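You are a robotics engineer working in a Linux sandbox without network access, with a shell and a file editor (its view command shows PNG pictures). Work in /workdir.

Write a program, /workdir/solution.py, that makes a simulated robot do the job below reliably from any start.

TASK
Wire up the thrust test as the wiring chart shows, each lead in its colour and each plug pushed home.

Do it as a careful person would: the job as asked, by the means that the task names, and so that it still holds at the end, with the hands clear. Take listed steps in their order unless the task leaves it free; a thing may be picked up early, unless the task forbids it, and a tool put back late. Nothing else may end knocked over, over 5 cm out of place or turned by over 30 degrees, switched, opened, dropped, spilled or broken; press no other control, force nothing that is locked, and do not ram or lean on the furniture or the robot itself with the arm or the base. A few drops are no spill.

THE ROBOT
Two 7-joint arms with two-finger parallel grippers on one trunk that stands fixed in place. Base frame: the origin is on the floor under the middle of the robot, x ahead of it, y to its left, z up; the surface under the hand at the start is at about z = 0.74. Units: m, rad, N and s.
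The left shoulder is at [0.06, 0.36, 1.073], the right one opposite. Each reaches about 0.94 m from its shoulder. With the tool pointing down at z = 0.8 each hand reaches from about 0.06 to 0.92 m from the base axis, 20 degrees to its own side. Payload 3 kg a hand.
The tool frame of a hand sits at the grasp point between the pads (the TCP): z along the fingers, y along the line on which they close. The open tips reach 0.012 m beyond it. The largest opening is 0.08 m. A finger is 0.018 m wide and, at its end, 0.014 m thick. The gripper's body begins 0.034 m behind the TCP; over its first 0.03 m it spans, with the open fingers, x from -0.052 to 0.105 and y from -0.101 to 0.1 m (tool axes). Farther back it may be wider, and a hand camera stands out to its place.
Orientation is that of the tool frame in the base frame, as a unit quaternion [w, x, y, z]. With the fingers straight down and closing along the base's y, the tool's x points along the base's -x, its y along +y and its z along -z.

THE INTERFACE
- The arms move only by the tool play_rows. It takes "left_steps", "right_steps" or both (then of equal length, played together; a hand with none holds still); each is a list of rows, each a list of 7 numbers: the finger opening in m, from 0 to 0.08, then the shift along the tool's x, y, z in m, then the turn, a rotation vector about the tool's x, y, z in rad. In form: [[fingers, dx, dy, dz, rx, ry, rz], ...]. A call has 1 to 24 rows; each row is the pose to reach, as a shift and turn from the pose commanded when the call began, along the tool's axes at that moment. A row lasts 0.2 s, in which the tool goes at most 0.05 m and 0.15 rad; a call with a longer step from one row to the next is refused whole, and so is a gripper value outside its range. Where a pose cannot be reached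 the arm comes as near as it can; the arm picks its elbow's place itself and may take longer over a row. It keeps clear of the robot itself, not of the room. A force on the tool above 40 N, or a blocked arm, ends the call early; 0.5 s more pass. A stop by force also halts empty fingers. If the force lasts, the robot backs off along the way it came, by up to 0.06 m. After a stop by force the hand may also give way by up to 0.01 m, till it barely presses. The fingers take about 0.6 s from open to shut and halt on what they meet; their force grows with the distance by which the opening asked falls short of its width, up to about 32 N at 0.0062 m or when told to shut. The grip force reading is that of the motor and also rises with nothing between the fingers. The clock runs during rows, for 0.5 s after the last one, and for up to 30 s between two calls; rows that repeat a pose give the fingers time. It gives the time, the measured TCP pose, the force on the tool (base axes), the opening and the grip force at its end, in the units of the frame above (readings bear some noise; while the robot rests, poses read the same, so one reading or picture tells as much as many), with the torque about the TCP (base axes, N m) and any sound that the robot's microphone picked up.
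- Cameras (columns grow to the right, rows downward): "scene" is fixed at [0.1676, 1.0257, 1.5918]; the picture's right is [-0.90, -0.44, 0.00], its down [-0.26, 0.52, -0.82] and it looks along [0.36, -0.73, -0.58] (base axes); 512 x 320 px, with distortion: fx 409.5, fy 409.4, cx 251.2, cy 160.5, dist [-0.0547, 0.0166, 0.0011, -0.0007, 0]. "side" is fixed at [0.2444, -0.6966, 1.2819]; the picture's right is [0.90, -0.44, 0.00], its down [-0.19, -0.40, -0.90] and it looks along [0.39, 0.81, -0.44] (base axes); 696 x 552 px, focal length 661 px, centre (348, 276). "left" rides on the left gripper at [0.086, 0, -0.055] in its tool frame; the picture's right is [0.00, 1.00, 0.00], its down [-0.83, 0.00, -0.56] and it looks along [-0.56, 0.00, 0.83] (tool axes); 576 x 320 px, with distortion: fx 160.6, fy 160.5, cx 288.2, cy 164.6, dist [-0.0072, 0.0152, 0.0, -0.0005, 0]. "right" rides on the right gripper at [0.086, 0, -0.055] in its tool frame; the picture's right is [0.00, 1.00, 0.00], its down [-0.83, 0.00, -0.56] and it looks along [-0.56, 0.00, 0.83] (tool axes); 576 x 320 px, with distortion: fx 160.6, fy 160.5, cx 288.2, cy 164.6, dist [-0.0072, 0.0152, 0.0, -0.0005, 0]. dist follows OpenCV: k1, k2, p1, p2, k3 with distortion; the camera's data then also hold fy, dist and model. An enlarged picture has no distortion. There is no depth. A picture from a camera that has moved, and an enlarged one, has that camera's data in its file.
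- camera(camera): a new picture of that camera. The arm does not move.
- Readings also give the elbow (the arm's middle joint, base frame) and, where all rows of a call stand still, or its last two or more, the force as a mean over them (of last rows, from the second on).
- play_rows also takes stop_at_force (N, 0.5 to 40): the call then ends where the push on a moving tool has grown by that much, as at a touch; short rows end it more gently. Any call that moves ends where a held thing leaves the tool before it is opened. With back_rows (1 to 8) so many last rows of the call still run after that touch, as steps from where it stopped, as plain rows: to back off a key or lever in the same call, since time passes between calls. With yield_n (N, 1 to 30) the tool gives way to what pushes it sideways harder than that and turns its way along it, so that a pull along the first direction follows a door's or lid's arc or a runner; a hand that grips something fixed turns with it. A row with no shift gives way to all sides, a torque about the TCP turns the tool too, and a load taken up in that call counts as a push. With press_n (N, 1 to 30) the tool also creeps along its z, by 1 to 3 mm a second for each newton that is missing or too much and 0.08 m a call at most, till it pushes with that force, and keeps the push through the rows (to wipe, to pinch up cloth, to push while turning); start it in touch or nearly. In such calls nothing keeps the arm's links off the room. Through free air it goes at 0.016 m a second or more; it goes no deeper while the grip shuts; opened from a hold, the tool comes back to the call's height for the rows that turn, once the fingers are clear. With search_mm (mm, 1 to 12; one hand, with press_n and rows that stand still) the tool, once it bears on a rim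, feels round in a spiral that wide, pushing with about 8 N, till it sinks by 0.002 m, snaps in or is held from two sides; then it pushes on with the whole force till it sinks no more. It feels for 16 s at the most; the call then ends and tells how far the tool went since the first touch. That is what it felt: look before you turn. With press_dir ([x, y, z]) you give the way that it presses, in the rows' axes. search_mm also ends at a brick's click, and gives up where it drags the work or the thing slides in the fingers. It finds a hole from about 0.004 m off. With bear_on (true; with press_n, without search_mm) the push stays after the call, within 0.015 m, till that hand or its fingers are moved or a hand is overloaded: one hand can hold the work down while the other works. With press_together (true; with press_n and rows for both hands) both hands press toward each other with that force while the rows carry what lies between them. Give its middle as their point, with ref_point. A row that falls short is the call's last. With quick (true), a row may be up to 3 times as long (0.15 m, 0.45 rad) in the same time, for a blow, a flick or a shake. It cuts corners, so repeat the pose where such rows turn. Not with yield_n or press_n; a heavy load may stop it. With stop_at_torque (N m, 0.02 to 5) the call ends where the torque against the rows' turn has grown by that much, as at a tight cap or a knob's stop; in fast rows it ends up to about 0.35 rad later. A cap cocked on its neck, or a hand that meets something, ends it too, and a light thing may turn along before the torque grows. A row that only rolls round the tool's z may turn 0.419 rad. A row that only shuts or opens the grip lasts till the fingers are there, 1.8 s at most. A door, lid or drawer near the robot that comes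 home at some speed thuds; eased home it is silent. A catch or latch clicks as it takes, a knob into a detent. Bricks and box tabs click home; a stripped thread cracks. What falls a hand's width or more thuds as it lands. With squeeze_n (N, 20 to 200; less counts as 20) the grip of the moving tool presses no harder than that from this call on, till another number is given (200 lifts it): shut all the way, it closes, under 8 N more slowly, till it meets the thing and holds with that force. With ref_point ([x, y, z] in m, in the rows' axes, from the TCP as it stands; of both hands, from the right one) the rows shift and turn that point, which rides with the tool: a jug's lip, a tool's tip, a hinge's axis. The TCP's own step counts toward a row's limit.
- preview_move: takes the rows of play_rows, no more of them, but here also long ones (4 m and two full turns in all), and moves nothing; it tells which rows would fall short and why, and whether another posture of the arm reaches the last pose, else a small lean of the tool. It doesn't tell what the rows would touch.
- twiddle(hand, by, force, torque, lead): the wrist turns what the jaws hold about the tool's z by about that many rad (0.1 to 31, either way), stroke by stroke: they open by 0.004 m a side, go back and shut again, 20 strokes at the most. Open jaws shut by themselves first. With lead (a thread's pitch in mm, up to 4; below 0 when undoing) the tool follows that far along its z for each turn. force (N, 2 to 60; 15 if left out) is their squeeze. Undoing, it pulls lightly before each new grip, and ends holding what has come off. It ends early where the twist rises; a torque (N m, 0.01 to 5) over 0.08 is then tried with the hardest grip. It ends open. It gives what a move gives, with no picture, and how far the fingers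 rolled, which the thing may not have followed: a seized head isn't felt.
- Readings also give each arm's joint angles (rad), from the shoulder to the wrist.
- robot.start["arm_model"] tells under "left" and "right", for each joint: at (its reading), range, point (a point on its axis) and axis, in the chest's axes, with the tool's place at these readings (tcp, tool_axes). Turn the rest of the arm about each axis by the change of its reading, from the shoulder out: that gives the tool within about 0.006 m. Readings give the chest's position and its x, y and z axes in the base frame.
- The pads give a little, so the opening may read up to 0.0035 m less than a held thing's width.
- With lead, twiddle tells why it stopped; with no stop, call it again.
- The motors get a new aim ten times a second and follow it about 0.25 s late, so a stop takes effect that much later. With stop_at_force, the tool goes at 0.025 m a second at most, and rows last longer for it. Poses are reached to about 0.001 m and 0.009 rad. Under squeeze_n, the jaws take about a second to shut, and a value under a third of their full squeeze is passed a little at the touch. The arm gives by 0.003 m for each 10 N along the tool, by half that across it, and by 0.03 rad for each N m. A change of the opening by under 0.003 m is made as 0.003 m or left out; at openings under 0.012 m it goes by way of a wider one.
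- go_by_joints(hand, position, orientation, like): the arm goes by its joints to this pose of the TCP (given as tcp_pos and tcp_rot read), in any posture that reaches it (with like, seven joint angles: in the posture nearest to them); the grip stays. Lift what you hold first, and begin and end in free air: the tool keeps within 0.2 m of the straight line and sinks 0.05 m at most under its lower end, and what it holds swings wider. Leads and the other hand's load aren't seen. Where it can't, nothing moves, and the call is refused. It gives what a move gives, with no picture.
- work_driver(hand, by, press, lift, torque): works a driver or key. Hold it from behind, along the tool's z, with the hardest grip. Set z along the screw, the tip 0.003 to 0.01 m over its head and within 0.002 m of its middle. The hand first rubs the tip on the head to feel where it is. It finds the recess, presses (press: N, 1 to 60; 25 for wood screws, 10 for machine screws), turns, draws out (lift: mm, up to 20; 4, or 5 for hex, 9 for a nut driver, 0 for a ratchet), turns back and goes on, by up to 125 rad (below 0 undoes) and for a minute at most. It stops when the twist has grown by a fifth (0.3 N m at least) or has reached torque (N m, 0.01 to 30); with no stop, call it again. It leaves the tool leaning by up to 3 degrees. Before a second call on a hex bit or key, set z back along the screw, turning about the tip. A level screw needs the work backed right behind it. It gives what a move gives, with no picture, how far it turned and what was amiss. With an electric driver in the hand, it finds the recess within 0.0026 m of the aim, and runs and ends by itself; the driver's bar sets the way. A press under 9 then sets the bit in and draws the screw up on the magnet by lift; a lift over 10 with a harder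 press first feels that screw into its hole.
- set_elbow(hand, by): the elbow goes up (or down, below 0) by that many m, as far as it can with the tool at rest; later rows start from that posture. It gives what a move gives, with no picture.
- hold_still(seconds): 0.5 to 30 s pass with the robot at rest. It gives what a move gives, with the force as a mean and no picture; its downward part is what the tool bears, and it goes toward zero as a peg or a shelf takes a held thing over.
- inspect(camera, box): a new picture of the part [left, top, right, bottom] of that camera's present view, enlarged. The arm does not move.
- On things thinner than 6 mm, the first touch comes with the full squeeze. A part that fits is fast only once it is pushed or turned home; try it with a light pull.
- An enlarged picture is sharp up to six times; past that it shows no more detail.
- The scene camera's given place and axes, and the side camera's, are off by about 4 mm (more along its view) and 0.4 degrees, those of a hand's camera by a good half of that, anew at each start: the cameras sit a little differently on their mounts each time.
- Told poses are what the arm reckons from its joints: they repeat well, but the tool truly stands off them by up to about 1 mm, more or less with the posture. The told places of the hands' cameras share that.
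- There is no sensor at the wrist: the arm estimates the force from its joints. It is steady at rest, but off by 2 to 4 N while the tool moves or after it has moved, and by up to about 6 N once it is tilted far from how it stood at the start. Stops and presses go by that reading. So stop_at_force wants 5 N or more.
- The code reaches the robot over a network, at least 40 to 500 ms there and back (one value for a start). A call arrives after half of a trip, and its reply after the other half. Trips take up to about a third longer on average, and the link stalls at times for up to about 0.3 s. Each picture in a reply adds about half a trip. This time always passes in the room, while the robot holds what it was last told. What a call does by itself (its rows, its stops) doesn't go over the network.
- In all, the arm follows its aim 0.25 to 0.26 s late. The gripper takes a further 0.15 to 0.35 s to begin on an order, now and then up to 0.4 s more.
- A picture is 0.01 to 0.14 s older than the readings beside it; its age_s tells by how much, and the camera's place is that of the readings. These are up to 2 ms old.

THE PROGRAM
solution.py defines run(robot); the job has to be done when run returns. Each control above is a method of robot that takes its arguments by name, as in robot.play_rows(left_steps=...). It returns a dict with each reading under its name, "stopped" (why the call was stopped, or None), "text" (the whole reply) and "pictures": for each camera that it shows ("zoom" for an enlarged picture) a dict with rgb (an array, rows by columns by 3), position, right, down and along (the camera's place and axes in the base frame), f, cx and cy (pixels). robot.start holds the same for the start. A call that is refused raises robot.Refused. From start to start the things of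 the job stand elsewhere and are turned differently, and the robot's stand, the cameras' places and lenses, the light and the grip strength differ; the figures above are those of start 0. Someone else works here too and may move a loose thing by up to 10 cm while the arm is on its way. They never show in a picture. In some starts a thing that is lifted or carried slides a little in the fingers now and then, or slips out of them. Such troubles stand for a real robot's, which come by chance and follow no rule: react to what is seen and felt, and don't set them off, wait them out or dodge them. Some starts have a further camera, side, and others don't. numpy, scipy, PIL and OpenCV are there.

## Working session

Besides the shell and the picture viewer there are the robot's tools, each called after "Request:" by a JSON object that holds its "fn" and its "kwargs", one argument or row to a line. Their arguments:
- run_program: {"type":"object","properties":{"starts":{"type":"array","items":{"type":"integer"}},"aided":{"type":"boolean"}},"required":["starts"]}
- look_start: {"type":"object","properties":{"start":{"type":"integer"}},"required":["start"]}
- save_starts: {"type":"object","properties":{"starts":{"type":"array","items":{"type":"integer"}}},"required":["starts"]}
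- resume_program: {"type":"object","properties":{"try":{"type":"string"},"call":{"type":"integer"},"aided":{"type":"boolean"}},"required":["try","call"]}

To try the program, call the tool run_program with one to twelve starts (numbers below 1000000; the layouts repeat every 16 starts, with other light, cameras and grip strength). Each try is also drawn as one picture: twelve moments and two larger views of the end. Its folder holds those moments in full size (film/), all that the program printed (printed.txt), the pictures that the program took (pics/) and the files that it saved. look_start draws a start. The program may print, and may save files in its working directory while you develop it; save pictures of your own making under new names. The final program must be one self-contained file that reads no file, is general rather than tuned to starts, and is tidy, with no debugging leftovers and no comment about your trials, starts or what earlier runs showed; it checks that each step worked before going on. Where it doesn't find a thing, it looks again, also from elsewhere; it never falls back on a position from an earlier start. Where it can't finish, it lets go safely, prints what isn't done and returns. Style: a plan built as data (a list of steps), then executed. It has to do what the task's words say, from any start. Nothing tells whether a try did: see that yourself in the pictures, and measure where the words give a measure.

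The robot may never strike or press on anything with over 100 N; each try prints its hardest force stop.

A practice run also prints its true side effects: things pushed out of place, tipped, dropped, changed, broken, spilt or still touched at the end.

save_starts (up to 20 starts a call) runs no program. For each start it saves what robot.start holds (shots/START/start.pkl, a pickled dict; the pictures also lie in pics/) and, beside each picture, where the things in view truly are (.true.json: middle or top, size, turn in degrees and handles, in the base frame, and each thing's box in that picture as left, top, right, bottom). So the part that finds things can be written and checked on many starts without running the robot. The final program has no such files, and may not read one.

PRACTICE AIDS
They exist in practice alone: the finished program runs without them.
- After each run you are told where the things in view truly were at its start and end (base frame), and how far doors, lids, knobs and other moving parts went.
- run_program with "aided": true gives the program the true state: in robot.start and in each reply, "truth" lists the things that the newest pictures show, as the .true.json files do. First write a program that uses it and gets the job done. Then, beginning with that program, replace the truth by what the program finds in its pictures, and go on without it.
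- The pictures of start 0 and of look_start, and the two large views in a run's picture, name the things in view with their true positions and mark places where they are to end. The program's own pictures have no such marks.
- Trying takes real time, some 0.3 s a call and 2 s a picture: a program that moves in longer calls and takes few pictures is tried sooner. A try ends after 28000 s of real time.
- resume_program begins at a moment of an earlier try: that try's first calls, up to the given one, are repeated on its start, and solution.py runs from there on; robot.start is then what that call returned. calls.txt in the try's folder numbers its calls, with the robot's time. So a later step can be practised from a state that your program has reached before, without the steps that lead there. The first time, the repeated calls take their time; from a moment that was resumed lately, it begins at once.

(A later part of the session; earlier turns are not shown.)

```bash
cd /workdir && cat src/c_leads.py
```

```text
# ---------------------------------------------------------------- the leads

PIN, BODY, SLEEVE = 0.018, 0.028, 0.010
BODY_RADIUS, CABLE_RADIUS = 0.0065, 0.002
LYING = TABLE + BODY_RADIUS
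STRIDE = 0.004
GRIP_BEHIND = 0.017

# Leads are told from the table by their tint; white and grey share one, and differ by brightness.
LEAD_TINTS = {"red": (0.97, -0.09), "yellow": (0.13, -0.88), "green": (-0.73, -0.54), "blue": (-0.36, 0.66)}
KINDS = [*LEAD_TINTS, "black", "pale"]


def kind_of(colour):
    return colour if colour in KINDS else "pale"


def ramp(value, low, high):
    return np.clip((value - low) / (high - low), 0, 1)


def finger_white(view, width):
    """The tint that this camera gives to something neutral: the light backs of its fingers."""
    backs = np.array([(0.0094, sign * (width / 2 + 0.0116), z) for sign in (1, -1) for z in np.linspace(-0.005, 0.005, 9)])
    return tint(sample(view.rgb, view.project(backs @ view.tool_rot.T + view.tool_pos)).mean(0))


def finger_mask(view, width):
    """The pixels that the hand's own fingers may cover."""
    mask = np.zeros(view.rgb.shape[:2], np.uint8)
    for sign in (1, -1):
        for levels in ([(0.008, 0.0095, 0.0145), (-0.007, 0.0095, 0.0145)], [(-0.007, 0.0095, 0.0145), (-0.034, 0.012, 0.03)]):
            corners = np.array([(x, sign * (width / 2 + y), z) for z, half, thick in levels
                                for x in (-half, half) for y in (0.0, thick)])
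            uv = view.project(corners @ view.tool_rot.T + view.tool_pos)
            cv2.fillConvexPoly(mask, cv2.convexHull(np.int32(np.round(uv))), 1)
    return cv2.dilate(mask, np.ones((5, 5))) > 0


class Sight:
    """A view of the table, sorted into the kinds of lead that its pixels show."""

    def __init__(self, view, hand, bench):
        self.view = view
        pixels = np.stack(np.meshgrid(*map(np.arange, view.size)), -1)
        self.unseen = (bench.gap(view.on_plane(pixels, Z * TABLE, Z)) < 0.003) | (view.ray(pixels)[..., 2] > -0.05)
        self.unseen |= finger_mask(view, hand.width)
        tints = tint(cv2.GaussianBlur(view.rgb, (0, 0), 0.7)) - hand.white * [1, 1, 0]
        table = self.table_behind(tints)
        change = tints - table
        self.brightness = tints[..., 2] - np.percentile(table[..., 2][~self.unseen], 30)
        self.masks = {}
        for kind, aim in LEAD_TINTS.items():
            toward = aim - table[..., :2]
            size = np.sum(toward ** 2, -1)
            share = np.sum(change[..., :2] * toward, -1) / size
            aside = np.abs(change[..., 0] * toward[..., 1] - change[..., 1] * toward[..., 0]) / size
            self.masks[kind] = ramp(share, 0.35, 0.8) * ramp(aside / np.maximum(share, 0.1), 0.5, 0.3)
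        fringe = cv2.dilate(ramp(sum(self.masks.values()), 0.1, 0.4), np.ones((5, 5)))
        plain = ramp(np.linalg.norm(tints[..., :2], axis=-1), 0.26, 0.18) * (1 - fringe)
        neutral = change[..., :2].sum(-1) / np.maximum(-table[..., :2].sum(-1), 0.1)
        light = cv2.dilate(ramp(neutral, 0.4, 0.7) * ramp(change[..., 2], 0.1, 0.25) * ~self.unseen, np.ones((5, 5)))
        self.masks["pale"] = plain * ramp(neutral, 0.35, 0.75) * light
        self.masks["black"] = (plain * ramp(np.minimum(neutral, 1) - change[..., 2], 0.5, 1.0)
                               * ramp(-change[..., 2], 0.05, 0.25) * (1 - light))
        self.masks = {kind: np.float32(mask * ~self.unseen) for kind, mask in self.masks.items()}

    def table_behind(self, tints):
        """The tint of the bare table around each pixel."""
        step = max(2, int(0.005 * self.view.f / (self.view.pos[2] - TABLE)))
        nearest = ndimage.distance_transform_edt(self.unseen[::step, ::step], return_distances=False, return_indices=True)
        small = cv2.blur(tints, (3, 3))[::step, ::step][tuple(nearest)]
        return cv2.resize(ndimage.median_filter(small, (11, 11, 1)), tuple(self.view.size))

    def covered(self, kind):
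        """Where a lead of this kind could lie without showing."""
        others = sum(mask for other, mask in self.masks.items() if other != kind)
        return np.maximum(cv2.dilate(np.minimum(others, 1), np.ones((3, 3))), self.unseen)


@dataclass
class Plug:
    """The middle of the face that the pin stands on, and the way the pin points."""
    shoulder: np.ndarray
    axis: np.ndarray

    def behind(self, length):
        return self.shoulder - self.axis * length

    @property
    def middle(self):
        return self.behind(BODY / 2)

    @property
    def pitch(self):
        return float(np.degrees(np.arcsin(np.clip(self.axis[2], -1, 1))))

    def overlaps(self, other):
        apart = (self.middle - other.middle)[:2]
        along = apart @ unit(other.axis[:2])
        return abs(along) < 0.8 * BODY and apart @ apart - along ** 2 < 0.01 ** 2


def plug_template(x, y, yaw):
    """Weights that score a plug with its middle at x = y = 0 and its pin toward yaw."""
    along, aside = (x * d[0] + y * d[1] for d in (direction(yaw), direction(yaw + 90)))
    aside, end = np.abs(aside), BODY / 2
    parts = [(1.0, -end + 0.001, end - 0.001, 0.0025, 0.0055), (0.3, -end + 0.001, end - 0.001, 0.0, 0.0025),
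             (0.3, -end - SLEEVE - 0.008, -end - 0.001, 0.0, 0.0025), (-0.4, -end, end, 0.009, 0.012),
             (-0.5, end + 0.004, end + 0.012, 0.003, 0.007), (-0.2, end + PIN + 0.001, end + PIN + 0.006, 0.0, 0.004),
             (-0.3, -end - 0.012, -end - 0.004, 0.0055, 0.009)]
    zones = [(along > back) & (along < front) & (aside >= inner) & (aside < outer) for _, back, front, inner, outer in parts]
    return sum(part[0] * zone / zone.sum() for part, zone in zip(parts, zones))


def side_outline(view, shoulder, axis):
    """Pixels on the outline of plugs' bodies and sleeves (..., n, 2), with the outward normals."""
    shoulder, axis = shoulder[..., None, :], axis[..., None, :]
    to_eye = view.pos - shoulder
    ahead = np.sum(to_eye * axis, -1, keepdims=True)
    near = to_eye - ahead * axis
    distance = np.linalg.norm(near, axis=-1, keepdims=True)
    near = near / distance
    side = np.cross(axis, near)
    edge = np.arccos(np.minimum(BODY_RADIUS / distance, 1))
    points, tangents = [], []
    back = np.r_[np.linspace(0.002, BODY - 0.002, 7), BODY + SLEEVE * np.array([0.3, 0.55, 0.8])][:, None]
    radius = np.where(back < BODY, BODY_RADIUS - 0.0001, 0.0042 - 0.12 * (back - BODY))
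    for sign in (1, -1):
        points.append(shoulder - axis * back + radius * (near * np.cos(edge) + sign * side * np.sin(edge)))
        tangents.append(axis + 0 * back)
    for end, faces_eye in ((0.0, ahead > 0), (BODY, ahead < -BODY)):
        shares = np.linspace(-0.85, 0.85, 10)[:, None]
        angle = np.where(faces_eye, np.pi + shares * (np.pi - edge), shares * edge)
        points.append(shoulder - axis * end + (BODY_RADIUS - 0.0002) * (near * np.cos(angle) + side * np.sin(angle)))
        tangents.append(side * np.cos(angle) - near * np.sin(angle))
    points, tangents = np.concatenate(points, -2), np.concatenate(tangents, -2)
    uv = view.project(points)
    normals = (view.project(points + 1e-4 * tangents) - uv)[..., ::-1] * [1, -1]
    outward = np.sign(np.sum(normals * (uv - view.project(shoulder - axis * BODY / 2)), -1, keepdims=True))
    return uv, normals * outward / np.maximum(np.linalg.norm(normals, axis=-1, keepdims=True), 1e-9)


def end_outline(view, shoulder, axis):
    """The same for the rounded top and bottom of plugs' bodies that are seen from nearly straight behind."""
    angles = np.linspace(0, 2 * np.pi, 48, endpoint=False)[:, None]
    rim = (BODY_RADIUS - 0.0002) * (view.axes[0] * np.cos(angles) + np.cross(axis, view.axes[0])[..., None, :] * np.sin(angles))
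    uv = view.project(np.concatenate([(shoulder - axis * back)[..., None, :] + rim for back in (0, BODY)], -2))
    normals = direction(np.r_[np.arange(30, 151, 7.5), np.arange(210, 331, 7.5)])[:, :2]
    return np.take_along_axis(uv, np.argmax(uv @ normals.T, -2)[..., None], -2), normals


def fit_outline(pictures, outline, model, guess, leeway, reach):
    """Moves a plug model onto the edges of masks, given as (view, mask, covered).

    Gives the model's numbers and the share of its outline that was found. `leeway` tells how far each number
    may stray from the guess, and `reach` how far edges are sought, in metres."""
    numbers = np.array(guess, float)
    for within in (reach, reach / 2, 0.0012):
        edges = []
        for view, mask, covered in pictures:
            shoulder, axis = model(numbers)
            uv, normals = outline(view, shoulder, axis)
            scale = view.f / ((shoulder - view.pos) @ view.axes[2])
            offsets = np.linspace(-1, 1, 25) * max(within * scale, 2.0)
            half = max(1.5, 0.0007 * scale)
            line = uv[:, None] + offsets[:, None] * normals[:, None]
            inner, outer = line - half * normals[:, None], line + half * normals[:, None]
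            drop = sample(mask, inner) - sample(mask, outer) + 0.5 * (
                sample(mask, (line + inner) / 2) - sample(mask, (line + outer) / 2))
            offset, strength = peak_offsets(drop - 0.1 * (offsets / offsets[-1]) ** 2, offsets)
            found = uv + offset[:, None] * normals
            clear = (sample(covered, found + half * normals) < 0.5) & view.contains(found, 2)
            edges.append((view, found, normals, ramp(strength, 0.4, 0.9) * clear, scale))

        def misfit(p):
            return np.concatenate([np.sum((outline(view, *model(p))[0] - found) * normals, 1) * weight / max(0.4, 0.0002 * scale)
                                   for view, found, normals, weight, scale in edges] + [(p - guess) / leeway])

        fit = least_squares(misfit, numbers, x_scale=leeway, loss="soft_l1", max_nfev=12)
        numbers = fit.x
    weights = np.concatenate([weight for _, _, _, weight, _ in edges])
    return numbers, float(np.mean((weights > 0.3) & (np.abs(fit.fun[:len(weights)]) < 2.5 * weights)))


def fit_plug(sights, kind, plug, leeway=(0.005, 0.005, 0.003, 10, 5), reach=0.003):
    """A plug on the table, refined in several sights, and the share of its outline that they show."""
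    def model(p):
        axis = direction(p[3], p[4])
        return p[:3] + axis * BODY / 2, axis

    pictures = [(sight.view, sight.masks[kind], sight.covered(kind)) for sight in sights]
    guess = [*plug.middle, heading(plug.axis), plug.pitch]
    numbers, share = fit_outline(pictures, side_outline, model, guess, np.array(leeway), reach)
    return Plug(*model(numbers)), share


def fit_hold(sight, kind, expected):
    """Where a plug sits between the fingers (tool frame), from a sight with the table behind it; None if none shows."""
    view, mask, covered = sight.view, sight.masks[kind], sight.covered(kind)
    above, pivot = np.cross(expected.axis, -Y), expected.behind(GRIP_BEHIND)

    def in_tool(p):
        turn = np.radians(p[..., 1:])
        axis = expected.axis * np.cos(turn) + above * np.sin(turn)
        return pivot + above * p[..., :1] + axis * GRIP_BEHIND, axis

    def model(p):
        shoulder, axis = in_tool(p)
        return shoulder @ view.tool_rot.T + view.tool_pos, axis @ view.tool_rot.T

    leeway = np.array([0.002, 6])
    grid = np.mgrid[-6:9.1:0.4, -45:46:1.5].reshape(2, -1).T * [0.001, 1]
    uv, normals = end_outline(view, *model(grid))
    inner, outer = sample(mask, uv - 3 * normals), sample(np.maximum(mask, covered), uv + 3 * normals)
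    score = np.mean(inner * (1 - outer) - 0.5 * (1 - inner) * (1 - sample(covered, uv - 3 * normals)), 1)
    guess = grid[np.argmax(score - 0.025 * np.linalg.norm(grid / leeway, axis=1))]
    numbers, share = fit_outline([(view, mask, covered)], end_outline, model, guess, leeway, 0.0012)
    return Plug(*in_tool(numbers)) if share > 0.25 else None


class Survey:
    """What three sights from above agree on: maps of where leads of each kind lie, and how high."""
    RES = 0.0015
    LEVELS = TABLE + 0.0025 + 0.004 * np.arange(16)

    def __init__(self, sights, centre, size):
        self.sights = sights
        self.origin = np.asarray(centre[:2]) - np.asarray(size) / 2
        self.shape = tuple(int(length / self.RES) for length in size)
        self.seen = np.min([self.lift(sight, np.float32(~sight.unseen), self.LEVELS[:1])[0] for sight in sights], 0) > 0.5
        self.volumes, self.maps, self.heights = {}, {}, {}
        for kind in KINDS:
            masks = [cv2.GaussianBlur(sight.masks[kind], (0, 0), 0.7) for sight in sights]
            covers = [sight.covered(kind) for sight in sights]
            volume = self.volumes[kind] = self.agree(masks, covers, self.LEVELS)
            lying = [cv2.dilate(self.drop(sight, volume[:2]), np.ones((3, 3))) for sight in sights]
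            raised = self.agree([np.maximum(mask - 1.5 * part, 0) for mask, part in zip(masks, lying)],
                                [np.maximum(cover, part) for cover, part in zip(covers, lying)], self.LEVELS[2:])
            sure = np.concatenate([volume[:2], np.minimum(volume[2:], 1.5 * raised)])
            self.maps[kind] = sure.max(0)
            around = ndimage.uniform_filter(sure + volume, (1, 3, 3)) - 0.01 * np.arange(len(volume))[:, None, None]
            self.heights[kind] = np.float32(self.LEVELS[around.argmax(0)])

    def homography(self, view, z):
        """From the cells of a map at height z (rows along x, columns along y) to a view's pixels."""
        lens = np.array([[view.f, 0, view.centre[0]], [0, view.f, view.centre[1]], [0, 0, 1]]) @ view.axes
        return lens @ np.stack([Y * self.RES, X * self.RES, np.r_[self.origin, z] - view.pos], 1)

    def lift(self, sight, image, levels, outside=0.0):
        """An image as it would lie at each of these heights."""
        return np.array([cv2.warpPerspective(image, self.homography(sight.view, z), self.shape[::-1], borderValue=outside,
                                             flags=cv2.INTER_LINEAR | cv2.WARP_INVERSE_MAP) for z in levels])

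    def drop(self, sight, layers):
        """The lowest layers of a volume as a sight would show them."""
        return np.max([cv2.warpPerspective(layer, self.homography(sight.view, z), tuple(sight.view.size))
                       for layer, z in zip(layers, self.LEVELS)], 0)

    def agree(self, masks, covers, levels):
        """Where in space two sights show something and the third does not deny it."""
        shown = np.array([self.lift(sight, mask, levels) for sight, mask in zip(self.sights, masks)])
        hidden = np.array([self.lift(sight, cover, levels, 1.0) for sight, cover in zip(self.sights, covers)])
        second = np.minimum(shown[:2].max(0), np.maximum(shown[:2].min(0), shown[2]))
        return np.sqrt(np.maximum(shown, 0.45 * hidden).min(0) * second)

    def cells(self, points):
        return ((np.asarray(points)[..., :2] - self.origin) / self.RES)[..., ::-1]

    def read(self, image, points, outside=0.0):
        cells = self.cells(points)
        inside = np.all((cells >= 0) & (cells < np.array(self.shape[::-1]) - 1), -1)
        return np.where(inside, sample(np.float32(image), cells), outside)

    def plugs(self, kind):
        """All plugs of a kind, the clearest first."""
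        reach, yaws = int(0.038 / self.RES), np.arange(0, 360, 10)
        x, y = np.mgrid[-reach:reach + 1, -reach:reach + 1] * self.RES
        templates = np.float32([plug_template(x, y, yaw).ravel() for yaw in yaws])
        candidates = []
        for level in range(1, 12, 2):
            layer = self.volumes[kind][level]
            cells = np.nonzero(cv2.blur(layer, (5, 5)) > 0.55)
            patches = np.lib.stride_tricks.sliding_window_view(np.pad(layer, reach), x.shape)[cells]
            scores = patches.reshape(-1, x.size) @ templates.T - 0.01 * level
            candidates += [(row.max(), yaws[row.argmax()], *(self.origin + np.array(cell) * self.RES), self.LEVELS[level])
                           for row, *cell in zip(scores, *cells) if row.max() > 0.82]
        tried, found = [], []
        for _, yaw, *middle in sorted(candidates, reverse=True):
            rough = Plug(middle + direction(yaw) * BODY / 2, direction(yaw))
            if len(tried) < 10 and not any(rough.overlaps(other) for other in tried + found):
                tried.append(rough)
                plug, share = fit_plug(self.sights, kind, rough)
                if share > 0.3 and not any(plug.overlaps(other) for other in found):
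                    found.append(plug)
        return found

    def trace(self, kind, plug, ends):
        """Points along the cable that leaves a plug, up to one of the given cable ends or as far as it shows."""
        shown = cv2.GaussianBlur(self.maps[kind], (0, 0), 0.8)
        hidden = np.max([self.maps[other] for other in KINDS if other != kind], 0)
        gain = np.maximum(shown - 0.35, -0.35 + 0.3 * cv2.dilate(hidden, np.ones((5, 5))))
        paths = plug.behind(BODY + SLEEVE)[None, None, :2]
        yaws, totals, best = np.array([heading(-plug.axis)]), np.zeros(1), (0.0, paths[0])
        turns = np.array([-30, -20, -11, -4, 0, 4, 11, 20, 30])
        for count in range(95):
            new_yaws = (yaws[:, None] + turns).ravel()
            parents = np.repeat(np.arange(len(yaws)), len(turns))
            points = paths[parents, -1] + STRIDE * direction(new_yaws)[:, :2]
            again = np.linalg.norm(paths[parents, :-4] - points[:, None], axis=-1).min(1, initial=1.0) < 0.004
            new_totals = (totals[parents] + np.where(again, -0.1, self.read(gain, points, -0.35))
                          - np.tile(0.25 * (turns / 30) ** 2, len(yaws)))
            order = np.argsort(-new_totals)
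            _, first = np.unique(np.c_[np.round(points[order] / 0.002), np.round(new_yaws[order] / 15)], axis=0, return_index=True)
            keep = order[np.sort(first)[:120]]
            paths = np.concatenate([paths[parents[keep]], points[keep, None]], 1)
            yaws, totals = new_yaws[keep], new_totals[keep]
            if totals[0] > best[0]:
                best = (totals[0], paths[0])
            if totals[0] < best[0] - 3 or count > 30 and any(np.linalg.norm(paths[0, -1] - end[:2]) < 0.005 for end in ends):
                break
        return np.c_[best[1], ndimage.median_filter(self.read(self.heights[kind], best[1], TABLE), 5, mode="nearest")]

    def brightness(self, plug):
        """How much lighter than the table a plug's back is."""
        back = np.array([plug.behind(length) for length in np.linspace(0.004, BODY - 0.004, 6)]) + Z * BODY_RADIUS * 0.8
        return float(np.median([sample(np.float32(sight.brightness), sight.view.project(back)) for sight in self.sights]))
```

```bash
cd /workdir && cat src/d_bench.py && cat src/e_job.py
```

```text
# ---------------------------------------------------------------- the bench

def hand_points(opening):
    """Points on the hand's lower edges and corners, in the tool frame."""
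    profiles = [([(-0.025, -0.034), (0.025, -0.034), (-0.031, -0.046), (0.031, -0.046), (-0.031, -0.1), (0.031, -0.1)], 0.101),
                ([(-0.04, -0.047), (-0.052, -0.047), (-0.052, -0.06), (-0.052, -0.082)], 0.035),
                ([(0.096, -0.049), (0.105, -0.068), (0.09, -0.09)], 0.02),
                ([(-0.009, 0.012), (0.009, 0.012)], opening / 2 + 0.014),
                ([(-0.011, -0.015), (0.011, -0.015)], opening / 2 + 0.024)]
    return np.array([(x, y, z) for corners, half in profiles for x, z in corners for y in np.linspace(-half, half, 7)])


@dataclass
class Bench:
    """The row of instruments: the sockets' places and the heading in which plugs go in."""
    sockets: np.ndarray
    yaw: float

    @property
    def inward(self):
        return direction(self.yaw)

    @property
    def leftward(self):
        return direction(self.yaw + 90)

    def gap(self, points):
        """How far in front of the instruments points lie."""
        return (self.sockets.mean(0) - points) @ self.inward

    def left(self, points):
        """How far left of the row's middle points lie."""
        return (points - self.sockets.mean(0)) @ self.leftward

    def place(self, gap, left, z):
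        return (self.sockets.mean(0) - self.inward * gap + self.leftward * left) * [1, 1, 0] + Z * z

    def seated(self, socket):
        return Plug(self.sockets[socket], self.inward)

    def room(self, pos, rot, opening):
        """How far a hand that comes straight down to a pose stays off the instruments and the plugs in them."""
        points = hand_points(opening) @ rot.T + pos
        gap, height = self.gap(points), points[:, 2] - TABLE
        return min(np.maximum(gap, height - 0.108).min(), np.maximum(gap - BODY - SLEEVE, height - 0.047).min())


# ---------------------------------------------------------------- taking hold

LEAN = 22
PLUG_OPENING, CABLE_OPENING = 0.023, 0.015
STAGING_GAP = 0.145
CARRY_HEIGHT = TABLE + 0.105


@dataclass
class Grip:
    """A way to take a lead: by a plug's body, or by the cable `behind` its shoulder."""
    hand: Hand
    point: np.ndarray
    forward: float
    yaw: float
    lean: float
    behind: float

    @property
    def on_plug(self):
        return self.behind < BODY

    @property
    def opening(self):
        return PLUG_OPENING if self.on_plug else CABLE_OPENING

    @property
    def rot(self):
        return attitude(self.yaw, self.lean)

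    @property
    def pos(self):
        lean = np.radians(self.lean)
        lowest = TABLE + 0.012 * np.cos(lean) + 0.009 * np.sin(abs(lean)) + (0.0006 if self.on_plug else -0.0002)
        z = max(lowest, self.point[2] + 0.005)
        return np.r_[self.point[:2], z] - direction(self.yaw) * (z - self.point[2]) * np.tan(lean)


def clutter(survey, kind, point, forward, on_plug):
    """The area in square millimetres that other things take where the fingers, and a plug, need room."""
    half = (PLUG_OPENING if on_plug else CABLE_OPENING) / 2 + 0.0155
    along, aside = np.mgrid[-0.024:0.039:0.0015, -half:half:0.0015]
    points = point + along[..., None] * direction(forward) + aside[..., None] * direction(forward + 90)
    needed = (np.abs(along) < 0.012) | (on_plug & (np.abs(aside) < 0.007))
    own = np.abs(aside) < (0.011 if on_plug else 0.007)
    pin = on_plug & (along > GRIP_BEHIND - 0.002) & (np.abs(aside) < 0.005)
    taken = np.any([(survey.read(survey.maps[other], points) > 0.45) & ~(own & (other == kind)) for other in KINDS], 0)
    return float(np.sum(taken & needed & ~pin)) * 1.5 ** 2


@dataclass
class End:
    """A loose end of a lead: its plug and the cable behind it."""
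    plug: Plug
    cable: np.ndarray

    def spot(self, index):
        """A point on the cable, and the heading there toward the plug."""
        near = self.cable[max(index - 2, 0):index + 3]
        return near.mean(0) if 2 <= index < len(self.cable) - 2 else self.cable[index], heading(near[0] - near[-1])


# ---------------------------------------------------------------- the job

class Job:
    """The steps of the wiring, and what they have found out."""

    def __init__(self, robot):
        self.robot = robot
        self.left, self.right = self.hands = [Hand(robot, "left"), Hand(robot, "right")]
        self.parked = set()
        self.bench, self.chart, self.aims = None, None, {hand: {} for hand in self.hands}
        self.seated, self.last_seen, self.lengths = {}, {}, {}
        self.white_above = None

    # ---- moving and looking

    def park(self, hand):
        if hand not in self.parked:
            hand.travel(np.array([0.42, 0.5 * hand.arm.sign, 1.05]), attitude(0, 0))
            self.parked.add(hand)

    def use(self, hand):
        self.park(self.right if hand is self.left else self.left)
        self.parked.discard(hand)
        return hand

    def hand_for(self, point):
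        """The hand to look at a place with: the one at work, unless the place lies well on the other side."""
        return max(self.hands, key=lambda hand: point[1] * hand.arm.sign + (0 if hand in self.parked else 0.2))

    def sight(self, hand, point, zoom):
        return Sight(hand.look(point, zoom), hand, self.bench)

    def survey(self, centre, height=0.32):
        """Looks at the table around a place from three sides."""
        hand, sights = self.use(self.hand_for(centre)), []
        centre = np.r_[centre[:2], TABLE]
        for back, aside in ((0.12, 0.24), (0.45, 0.0), (0.12, -0.24)):
            rot = attitude(self.bench.yaw, np.degrees(np.arctan(back)) - 19)
            pos = centre + height * (Z - back * self.bench.inward + aside * self.bench.leftward) - rot @ CAMERA_AT
            hand.go((pos, rot)) if sights else hand.travel(pos, rot)
            sights.append(self.sight(hand, centre, 1.8))
        return Survey(sights, centre, (1.25 * height, 1.5 * height))

    # ---- getting to know the bench

    def calibrate(self, side):
        hand = self.use(getattr(self, side))
        hand.travel(np.array([0.55, 0.25 * hand.arm.sign, 1.0]), attitude(0, -10))
        hand.mount_error = np.zeros(3)
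        view = hand.look(hand.pos, 2.5)
        hand.mount_error = measure_mount(view, hand.width)
        view.pos = view.pos + view.tool_rot @ hand.mount_error
        hand.white = finger_white(view, hand.width)

    def find_instruments(self):
        views = []
        for hand in self.hands:
            self.use(hand).travel(np.array([0.55, 0.05 + 0.2 * hand.arm.sign, FREE_HEIGHT]), attitude(0, 25))
            views += [hand.look([0.79, hand.pos[1] + aside, TABLE + SOCKET_HEIGHT], 3) for aside in (-0.11, 0.11)]
        self.bench = Bench(*find_socket_row(views))

    def measure_sockets(self, side):
        """Sees from close by, as this arm reckons them, the sockets that it reaches."""
        hand, bench = self.use(getattr(self, side)), self.bench
        rot = attitude(bench.yaw, 25)
        near = [k for k, socket in enumerate(bench.sockets) if socket[1] * hand.arm.sign > -0.07]
        first, last = bench.left(bench.sockets[[near[0], near[-1]]])
        sightings = []
        for count, left in enumerate(np.linspace(first - 0.02, last + 0.02, 6)):
            pos = bench.place(0.075, left, TABLE + 0.105)
            if not count:
                hand.travel(np.r_[pos[:2], FREE_HEIGHT], rot)
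            hand.go((pos, rot))
            view = hand.look(bench.place(0, left, TABLE + SOCKET_HEIGHT), 2)
            rings = [(k, find_ring(view, socket, bench.yaw)) for k, socket in enumerate(bench.sockets)
                     if abs(bench.left(socket) - left) < 0.11]
            sightings += [(k, view, pixel) for k, pixel in rings if pixel is not None]
        first = 0
        for _, labels, _ in INSTRUMENTS:
            own = range(first, first + len(labels))
            if any(k in near for k in own):
                places, _ = fit_instrument([(k - first, view, pixel) for k, view, pixel in sightings if k in own],
                                           bench.sockets[own], bench.yaw)
                self.aims[hand].update({k: place for k, place in zip(own, places) if k in near})
                bench.sockets[own] = places
            first += len(labels)

    def study_chart(self):
        hand = self.use(self.hand_for(self.bench.sockets.mean(0)))
        hand.travel(self.bench.place(0.17, 0, 1.2), attitude(self.bench.yaw, 45))
        self.chart = read_chart(hand.look(self.bench.place(-0.18, 0, 1.04), 2.3))

    def find_leads(self):
        """Notes where each lead lies, and how light the white one is against the grey one."""
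        pale = []
        for left in (0.3, 0.08, -0.14, -0.34):
            survey = self.survey(self.bench.place(0.17, left, TABLE))
            for kind in KINDS:
                for plug in survey.plugs(kind):
                    if abs(self.bench.left(plug.middle) - left) < 0.125 or abs(left) > 0.2 and left * (self.bench.left(plug.middle) - left) > 0:
                        if kind == "pale":
                            pale.append((survey.brightness(plug), plug.middle))
                        else:
                            self.last_seen[kind] = plug.middle
        pale.sort(key=lambda entry: entry[0])
        if len(pale) < 2 or pale[-1][0] - pale[0][0] < 0.1:
            raise Setback("the white and the grey lead were not told apart")
        self.white_above = (pale[0][0] + pale[-1][0]) / 2
        self.last_seen.update(grey=pale[0][1], white=pale[-1][1])

    # ---- finding a lead

    def anchor(self, colour):
        """Where the cable leaves the lead's one plug that is in already, if there is one."""
        return next((self.bench.seated(k).behind(BODY + SLEEVE) for k in self.chart[colour] if k in self.seated), None)

    def ends_in(self, survey, colour):
        """The loose ends of a lead that a survey shows, from left to right."""
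        kind = kind_of(colour)
        fixed = [self.bench.seated(k) for k in self.seated]
        plugs = [plug for plug in survey.plugs(kind)
                 if not any(np.linalg.norm(plug.middle - other.middle) < 0.015 for other in fixed)]
        stops = [plug.behind(BODY + SLEEVE) for plug in plugs + fixed]
        ends = [End(plug, survey.trace(kind, plug, stops[:k] + stops[k + 1:])) for k, plug in enumerate(plugs)]
        other = {"white": "grey", "grey": "white"}.get(colour)
        if other and not all(k in self.seated for k in self.chart[other]):
            sign = 1 if colour == "white" else -1
            ends = sorted((end for end in ends if sign * (survey.brightness(end.plug) - self.white_above) > 0),
                          key=lambda end: -sign * survey.brightness(end.plug))
        ends = ends[:sum(k not in self.seated for k in self.chart[colour])]
        return sorted(ends, key=lambda end: -self.bench.left(end.plug.middle))

    def locate(self, colour):
        """A survey with the lead's loose ends near its middle, and those ends."""
        bench = self.bench
        sockets = bench.sockets[list(self.chart[colour])].mean(0)
        seen = self.last_seen.get(colour, sockets)
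        places = [(max(bench.gap(seen), 0.16), bench.left(seen))]
        places += [(gap, bench.left(seen) + aside) for gap in (0.16, 0.32) for aside in (0.17, -0.17, 0.0)]
        places += [(0.2, left) for left in (0.36, 0.12, -0.12, -0.36)]
        wanted = sum(k not in self.seated for k in self.chart[colour])
        for count in range(len(places)):
            gap, left = places.pop(0)
            centre = bench.place(gap, np.clip(left, -0.45, 0.45), TABLE)
            survey = self.survey(centre)
            ends = self.ends_in(survey, colour)
            if ends:
                middle = self.last_seen[colour] = np.mean([end.plug.middle for end in ends], 0)
                off = max(abs(bench.left(middle) - left), 1.5 * (bench.gap(middle) - gap))
                if (len(ends) == wanted or count) and (off < 0.12 or count > 2):
                    return survey, ends
                places.insert(0, (max(bench.gap(middle), 0.16), bench.left(middle)))
        raise Setback(f"no loose plug of the {colour} lead was found")

    # ---- handling a lead

    def can_take(self, grip, survey, colour, allowed=6):
        return (self.bench.room(grip.pos, grip.rot, grip.opening) > 0.006
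                and clutter(survey, kind_of(colour), grip.point, grip.forward, grip.on_plug) <= allowed
                and grip.hand.reaches(grip.pos, grip.rot))

    def plug_grip(self, hand, plug, turn=0, lean=LEAN):
        forward = heading(plug.axis)
        return Grip(hand, plug.behind(GRIP_BEHIND), forward, forward + turn, lean, GRIP_BEHIND)

    def take(self, grip, colour, plug=None):
        """Closes the fingers on a plug or a cable. A plug is looked at once more on the way down."""
        hand, kind = self.use(grip.hand), kind_of(colour)
        upright = attitude(grip.yaw, 0)
        hand.travel(np.r_[grip.pos[:2], FREE_HEIGHT], upright)
        hand.opening = grip.opening
        if grip.on_plug:
            if abs(plug.middle[2] - LYING) < 0.004 and abs(plug.pitch) < 10:
                level = direction(heading(plug.axis))
                plug = Plug(np.r_[plug.middle[:2], LYING] + level * BODY / 2, level)
            hand.go((grip.pos + Z * 0.13, upright))
            sights = [self.sight(hand, plug.middle, 3)]
            hand.go((grip.pos + Z * 0.095, grip.rot))
            sights.append(self.sight(hand, plug.middle, 3))
            plug, share = fit_plug(sights, kind, plug, (0.005, 0.005, 0.0005, 8, 1.5), 0.005)
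            if share < 0.35:
                raise Setback(f"the {colour} plug is no longer where it was seen")
            grip = self.plug_grip(hand, plug, grip.yaw - grip.forward, grip.lean)
        if not hand.go((grip.pos + Z * 0.095, grip.rot), (grip.pos + Z * 0.05, None), step=0.025):
            raise Setback(f"the hand did not get above the {colour} lead")
        hand.go((grip.pos, grip.rot), stop_at_force=8)
        if hand.told_pos[2] > grip.pos[2] + 0.004:
            raise Setback(f"the hand met something on its way down to the {colour} lead")
        hand.set_fingers(0.0)
        low, high = (0.0095, 0.0138) if grip.on_plug else (0.0006, 0.0048)
        if not low < hand.width < high:
            raise Setback(f"the fingers closed to {hand.width * 1000:.1f} mm at the {colour} lead")
        return grip, plug

    def let_go(self, hand):
        """Opens the fingers a little and lifts the hand clear."""
        if hand.opening < CABLE_OPENING:
            hand.set_fingers(PLUG_OPENING if hand.width > 0.006 else CABLE_OPENING)
            hand.go((hand.pos + Z * 0.03 - hand.rot[:, 2] * [1, 1, 0] * 0.015, None), step=0.012)
        hand.opening = OPEN if hand.pos[2] > CARRY_HEIGHT else hand.opening
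        hand.rise()
        hand.opening = OPEN

    def drag(self, grip, colour, waypoints):
        """Moves what the hand holds through the waypoints, sets it down and lets go."""
        hand = grip.hand
        options = {"step": 0.02} if self.anchor(colour) is None else {"stop_at_force": 7}
        hand.go(*waypoints, **options)
        hand.go((np.r_[hand.pos[:2], min(grip.pos[2], TABLE + 0.016) + 0.001], None), stop_at_force=6)
        self.let_go(hand)

    def pull_back(self, colour):
        """Draws a lead away from the instruments, so that no plugged lead comes to hang over its plugs."""
        survey, ends = self.locate(colour)
        bench = self.bench
        way = STAGING_GAP - min(bench.gap(end.plug.shoulder) for end in ends)
        if way < 0.025:
            return
        end = max(ends, key=lambda end: len(end.cable))
        for index in sorted(range(2, len(end.cable) - 2), key=lambda index: -bench.gap(end.cable[index])):
            point, forward = end.spot(index)
            hand = self.hand_for(point)
            for yaw in sorted((forward, forward + 180), key=lambda yaw: abs(wrap(yaw + 30 * hand.arm.sign))):
                grip = Grip(hand, point, forward, yaw, 0, BODY + SLEEVE + index * STRIDE)
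                if self.can_take(grip, survey, colour):
                    self.take(grip, colour)
                    lifted = grip.pos + Z * 0.015
                    self.drag(grip, colour, [(lifted - bench.inward * 0.01, None), (lifted - bench.inward * way, None)])
                    self.last_seen[colour] = self.last_seen[colour] - bench.inward * way
                    return

    def free_place(self, survey, colour, socket, behind):
        """Where a plug's shoulder should be laid so that it is easy to take for its socket."""
        bench, anchor, kind = self.bench, self.anchor(colour), kind_of(colour)
        aim = bench.left(bench.sockets[socket])

        def cost(shoulder):
            total = 3 * abs(bench.gap(shoulder) - STAGING_GAP + 0.02) + abs(bench.left(shoulder) - aim)
            total += min(0.3, 0.01 * clutter(survey, kind, shoulder - bench.inward * GRIP_BEHIND, bench.yaw, True))
            if anchor is not None:
                held = max(behind, BODY + SLEEVE)
                slack = self.lengths.get(colour, 0.27) - (held - BODY - SLEEVE) - 0.05
                total += 20 * max(0.0, np.linalg.norm(shoulder - bench.inward * held - anchor) - slack)
            return total

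        return sorted((bench.place(gap, aim + aside, LYING) for gap in np.arange(0.08, 0.24, 0.015)
                       for aside in np.arange(-0.2, 0.201, 0.015)), key=cost)

    def rearrange(self, survey, colour, end, socket):
        """Moves a plug that cannot be taken as it lies to a free place, by its body or by its cable."""
        bench = self.bench
        spots = [(end.plug.behind(GRIP_BEHIND), heading(end.plug.axis), GRIP_BEHIND)]
        spots += [(*end.spot(k), BODY + SLEEVE + k * STRIDE) for k in range(3, min(len(end.cable) - 2, 40))]
        hands = sorted(self.hands, key=lambda hand: -hand.arm.sign * end.plug.middle[1])
        for allowed in (6, 40):
            for point, forward, behind in spots:
                grips = [Grip(hand, point, forward, forward + turn, 0, behind) for hand in hands for turn in (0, 180)]
                grips = [grip for grip in grips if self.can_take(grip, survey, colour, allowed)]
                for shoulder in self.free_place(survey, colour, socket, behind)[:60:3] if grips else []:
                    for grip in grips:
                        turn = wrap(bench.yaw - forward)
                        target = Grip(grip.hand, shoulder - bench.inward * behind, bench.yaw, grip.yaw + turn, 0, behind)
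                        swing = grip.hand.arm.yaw(target.rot) - grip.hand.arm.yaw(grip.rot)
                        if (abs(swing - turn) < 1 and bench.room(target.pos, target.rot, grip.opening) > 0.01
                                and grip.hand.reaches(target.pos, target.rot)):
                            grip, _ = self.take(grip, colour, end.plug)
                            out = grip.pos - direction(forward) * (0 if grip.on_plug else 0.035) + Z * 0.003
                            if bench.room(out, grip.rot, grip.opening) < 0.006:
                                out = grip.pos
                            self.drag(grip, colour, [(out, None), (out + Z * 0.045, None), (target.pos + Z * 0.045, target.rot)])
                            self.last_seen[colour] = shoulder
                            return
        raise Setback(f"the {colour} lead cannot be taken anywhere")

    def look_at_hold(self, hand, colour, expected):
        """Where the plug sits between the fingers, seen against the table."""
        yaw = hand.arm.yaw(hand.rot)
        hand.go((np.r_[hand.pos[:2], TABLE + 0.06], None), (np.r_[hand.pos[:2], TABLE + 0.075], attitude(yaw, -5)), step=0.02)
        hold = fit_hold(self.sight(hand, hand.pos + hand.rot @ expected.middle, 3.5), kind_of(colour), expected)
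        if hold is None or hand.width < 0.009:
            raise Setback(f"the {colour} plug does not show between the fingers")
        return hold

    def insert(self, hand, colour, socket, hold):
        """Carries the held plug to its socket and pushes it in until it clicks."""
        bench = self.bench
        lean = np.degrees(np.arctan2(hold.axis[2], -hold.axis[0]))
        rot = attitude(bench.yaw, np.clip(lean, 18, 34))
        home = self.aims[hand][socket] + bench.inward * PIN / 2 - rot @ hold.behind(-PIN / 2)
        fingers = bench.gap(hand_points(0.013)[-28:] @ rot.T + home).min()
        print(f"   lean {lean:.1f} hold {np.round(hold.shoulder * 1000, 1)} fingers {fingers * 1000:.1f}")
        if not 13 < lean < 39 or fingers < 0.002:
            raise Setback(f"the {colour} plug sits askew in the fingers")
        before = home - bench.inward * (PIN + 0.005)
        options = {"step": 0.025} if self.anchor(colour) is None else {"stop_at_force": 9}
        if not hand.go((np.r_[hand.pos[:2], CARRY_HEIGHT], None),
                       (np.r_[before[:2], CARRY_HEIGHT] - bench.inward * 0.01, rot), **options):
            raise Setback(f"the {colour} plug did not get to its socket")
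        if not hand.go((before + Z * 0.02, rot), (before, rot), stop_at_force=8):
            raise Setback(f"the {colour} plug met something in front of its socket")
        hand.look(hand.pos + rot @ hold.middle, 4)
        hand.go((before, rot), (home, rot), stop_at_force=8)
        heard, push = hand.heard, (rot.T @ bench.inward).tolist()
        print(f"   touch {(home - hand.told_pos) @ bench.inward * 1000:.1f}", hand.force.round(0), hand.heard)
        if (home - hand.told_pos) @ bench.inward > 0.011:
            hand.play([(hand.pos, hand.rot)] * 4, press_n=12, press_dir=push, search_mm=5)
            heard += hand.heard
            hand.pos, hand.rot = hand.told_pos, hand.told_rot
            print(f"   search {(home - hand.told_pos) @ bench.inward * 1000:.1f}", hand.force.round(0), hand.heard)
        for force in (22, 30):
            if "snap" not in heard and (home - hand.told_pos) @ bench.inward < 0.011:
                hand.play([(hand.pos, hand.rot)] * 10, press_n=force, press_dir=push)
                heard += hand.heard
                hand.pos, hand.rot = hand.told_pos, hand.told_rot
                print(f"   press {force} {(home - hand.told_pos) @ bench.inward * 1000:.1f}", hand.force.round(0), hand.heard)
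        if "snap" not in heard and (home - hand.told_pos) @ bench.inward < 0.011:
            hand.shift(bench.inward * 0.012, stop_at_force=36)
            heard += hand.heard
            print(f"   shove {(home - hand.told_pos) @ bench.inward * 1000:.1f}", hand.force.round(0), hand.heard)
        if "snap" not in heard:
            hand.go((before, rot), step=0.01)
            raise Setback(f"the {colour} plug did not click into {SOCKETS[socket]}")
        self.seated[socket] = colour

    def pairings(self, colour, ends):
        """Which loose end may go into which socket next without crossing the lead's legs, the shortest way first."""
        sockets = [k for k in self.chart[colour] if k not in self.seated]
        if len(ends) < len(sockets):
            return [(ends[0], min(sockets, key=lambda k: np.linalg.norm(self.bench.sockets[k] - ends[0].plug.shoulder)))]
        outward = [sign * (self.bench.sockets[k] - end.plug.shoulder) @ self.bench.leftward
                   for sign, end, k in zip((1, -1), ends, sockets)]
        return [(ends[k], sockets[k]) for k in np.argsort(outward) if outward[k] >= min(-0.02, max(outward))]

    def plug_in(self, colour):
        """Does the next thing for a lead: plugs in an end, or lays it where it can be taken."""
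        survey, ends = self.locate(colour)
        if len(ends) == 2 and np.linalg.norm(ends[0].cable[-1] - ends[1].cable[0]) < 0.012:
            self.lengths[colour] = STRIDE * len(ends[0].cable)
        pairings = self.pairings(colour, ends)
        for end, socket in pairings:
            print(f"{colour} -> {socket}: gap {self.bench.gap(end.plug.shoulder):.3f} off {self.bench.left(end.plug.shoulder) - self.bench.left(self.bench.sockets[socket]):.3f} yaw {heading(end.plug.axis):.0f} z {end.plug.middle[2]:.3f}",
                  "clutter", clutter(survey, kind_of(colour), end.plug.behind(GRIP_BEHIND), heading(end.plug.axis), True))
            for hand in sorted(self.hands, key=lambda hand: -hand.arm.sign * self.bench.sockets[socket, 1]):
                if socket in self.aims[hand] and self.bench.gap(end.plug.behind(-PIN)) > BODY + SLEEVE + 0.006:
                    for turn in (0, -12, 12):
                        grip = self.plug_grip(hand, end.plug, turn)
                        if self.can_take(grip, survey, colour):
                            return self.carry_in(grip, colour, end.plug, socket, [other for other in ends if other is not end])
        print("   rearrange")
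        self.rearrange(survey, colour, *pairings[0])

    def carry_in(self, grip, colour, plug, socket, others):
        grip, plug = self.take(grip, colour, plug)
        hand = grip.hand
        along = unit(hand.rot.T @ direction(grip.yaw, plug.pitch) * [1, 0, 1])
        expected = Plug(hand.rot.T @ (grip.point - hand.pos) * [1, 0, 1] + along * GRIP_BEHIND, along)
        self.robot.tag = ("hold", colour, expected.shoulder, expected.axis)
        hold = self.look_at_hold(hand, colour, expected)
        self.robot.tag = ""
        self.insert(hand, colour, socket, hold)
        self.let_go(hand)
        if others:
            self.last_seen[colour] = 0.7 * others[0].plug.middle + 0.3 * self.bench.seated(socket).behind(0.1)

    def recover(self, colour=None):
        """After a setback: lays down whatever a hand holds and lifts the hands clear."""
        for hand in self.hands:
            if hand.opening == 0 and hand.pos[2] > TABLE + 0.02:
                back = self.bench.inward * max(0.0, 0.11 - self.bench.gap(hand.pos))
                hand.go((hand.pos - back / 3, None), (np.r_[(hand.pos - back)[:2], hand.pos[2]], None), stop_at_force=7)
                if colour:
                    self.last_seen[colour] = hand.pos
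                hand.go((np.r_[hand.pos[:2], TABLE + 0.017], attitude(hand.arm.yaw(hand.rot), LEAN)), stop_at_force=6)
            self.let_go(hand)

    def wire(self, colour):
        for _ in range(12):
            if all(k in self.seated for k in self.chart[colour]):
                return
            try:
                self.plug_in(colour)
            except Setback as setback:
                print(f"Trying again: {setback}.")
                self.recover(colour)
        raise Setback(f"the {colour} lead is not plugged in")

    def clear(self):
        for hand in self.hands:
            self.park(hand)


ORDER = ["grey", "white", "yellow", "blue", "black", "red", "green"]
PLAN = [("calibrate", "right"), ("calibrate", "left"), ("find_instruments",), ("measure_sockets", "right"),
        ("measure_sockets", "left"), ("study_chart",), ("find_leads",),
        *[("pull_back", colour) for colour in ("red", "green", "black", "yellow", "blue", "white", "grey")],
        *[("wire", colour) for colour in ORDER], ("clear",)]


def run(robot):
    job = Job(robot)
    for name, *arguments in PLAN:
        try:
            getattr(job, name)(*arguments)
        except Setback as setback:
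            print(f"{name} {arguments}: {setback}")
            job.recover()
    print("seated", sorted(job.seated))
    return job
```

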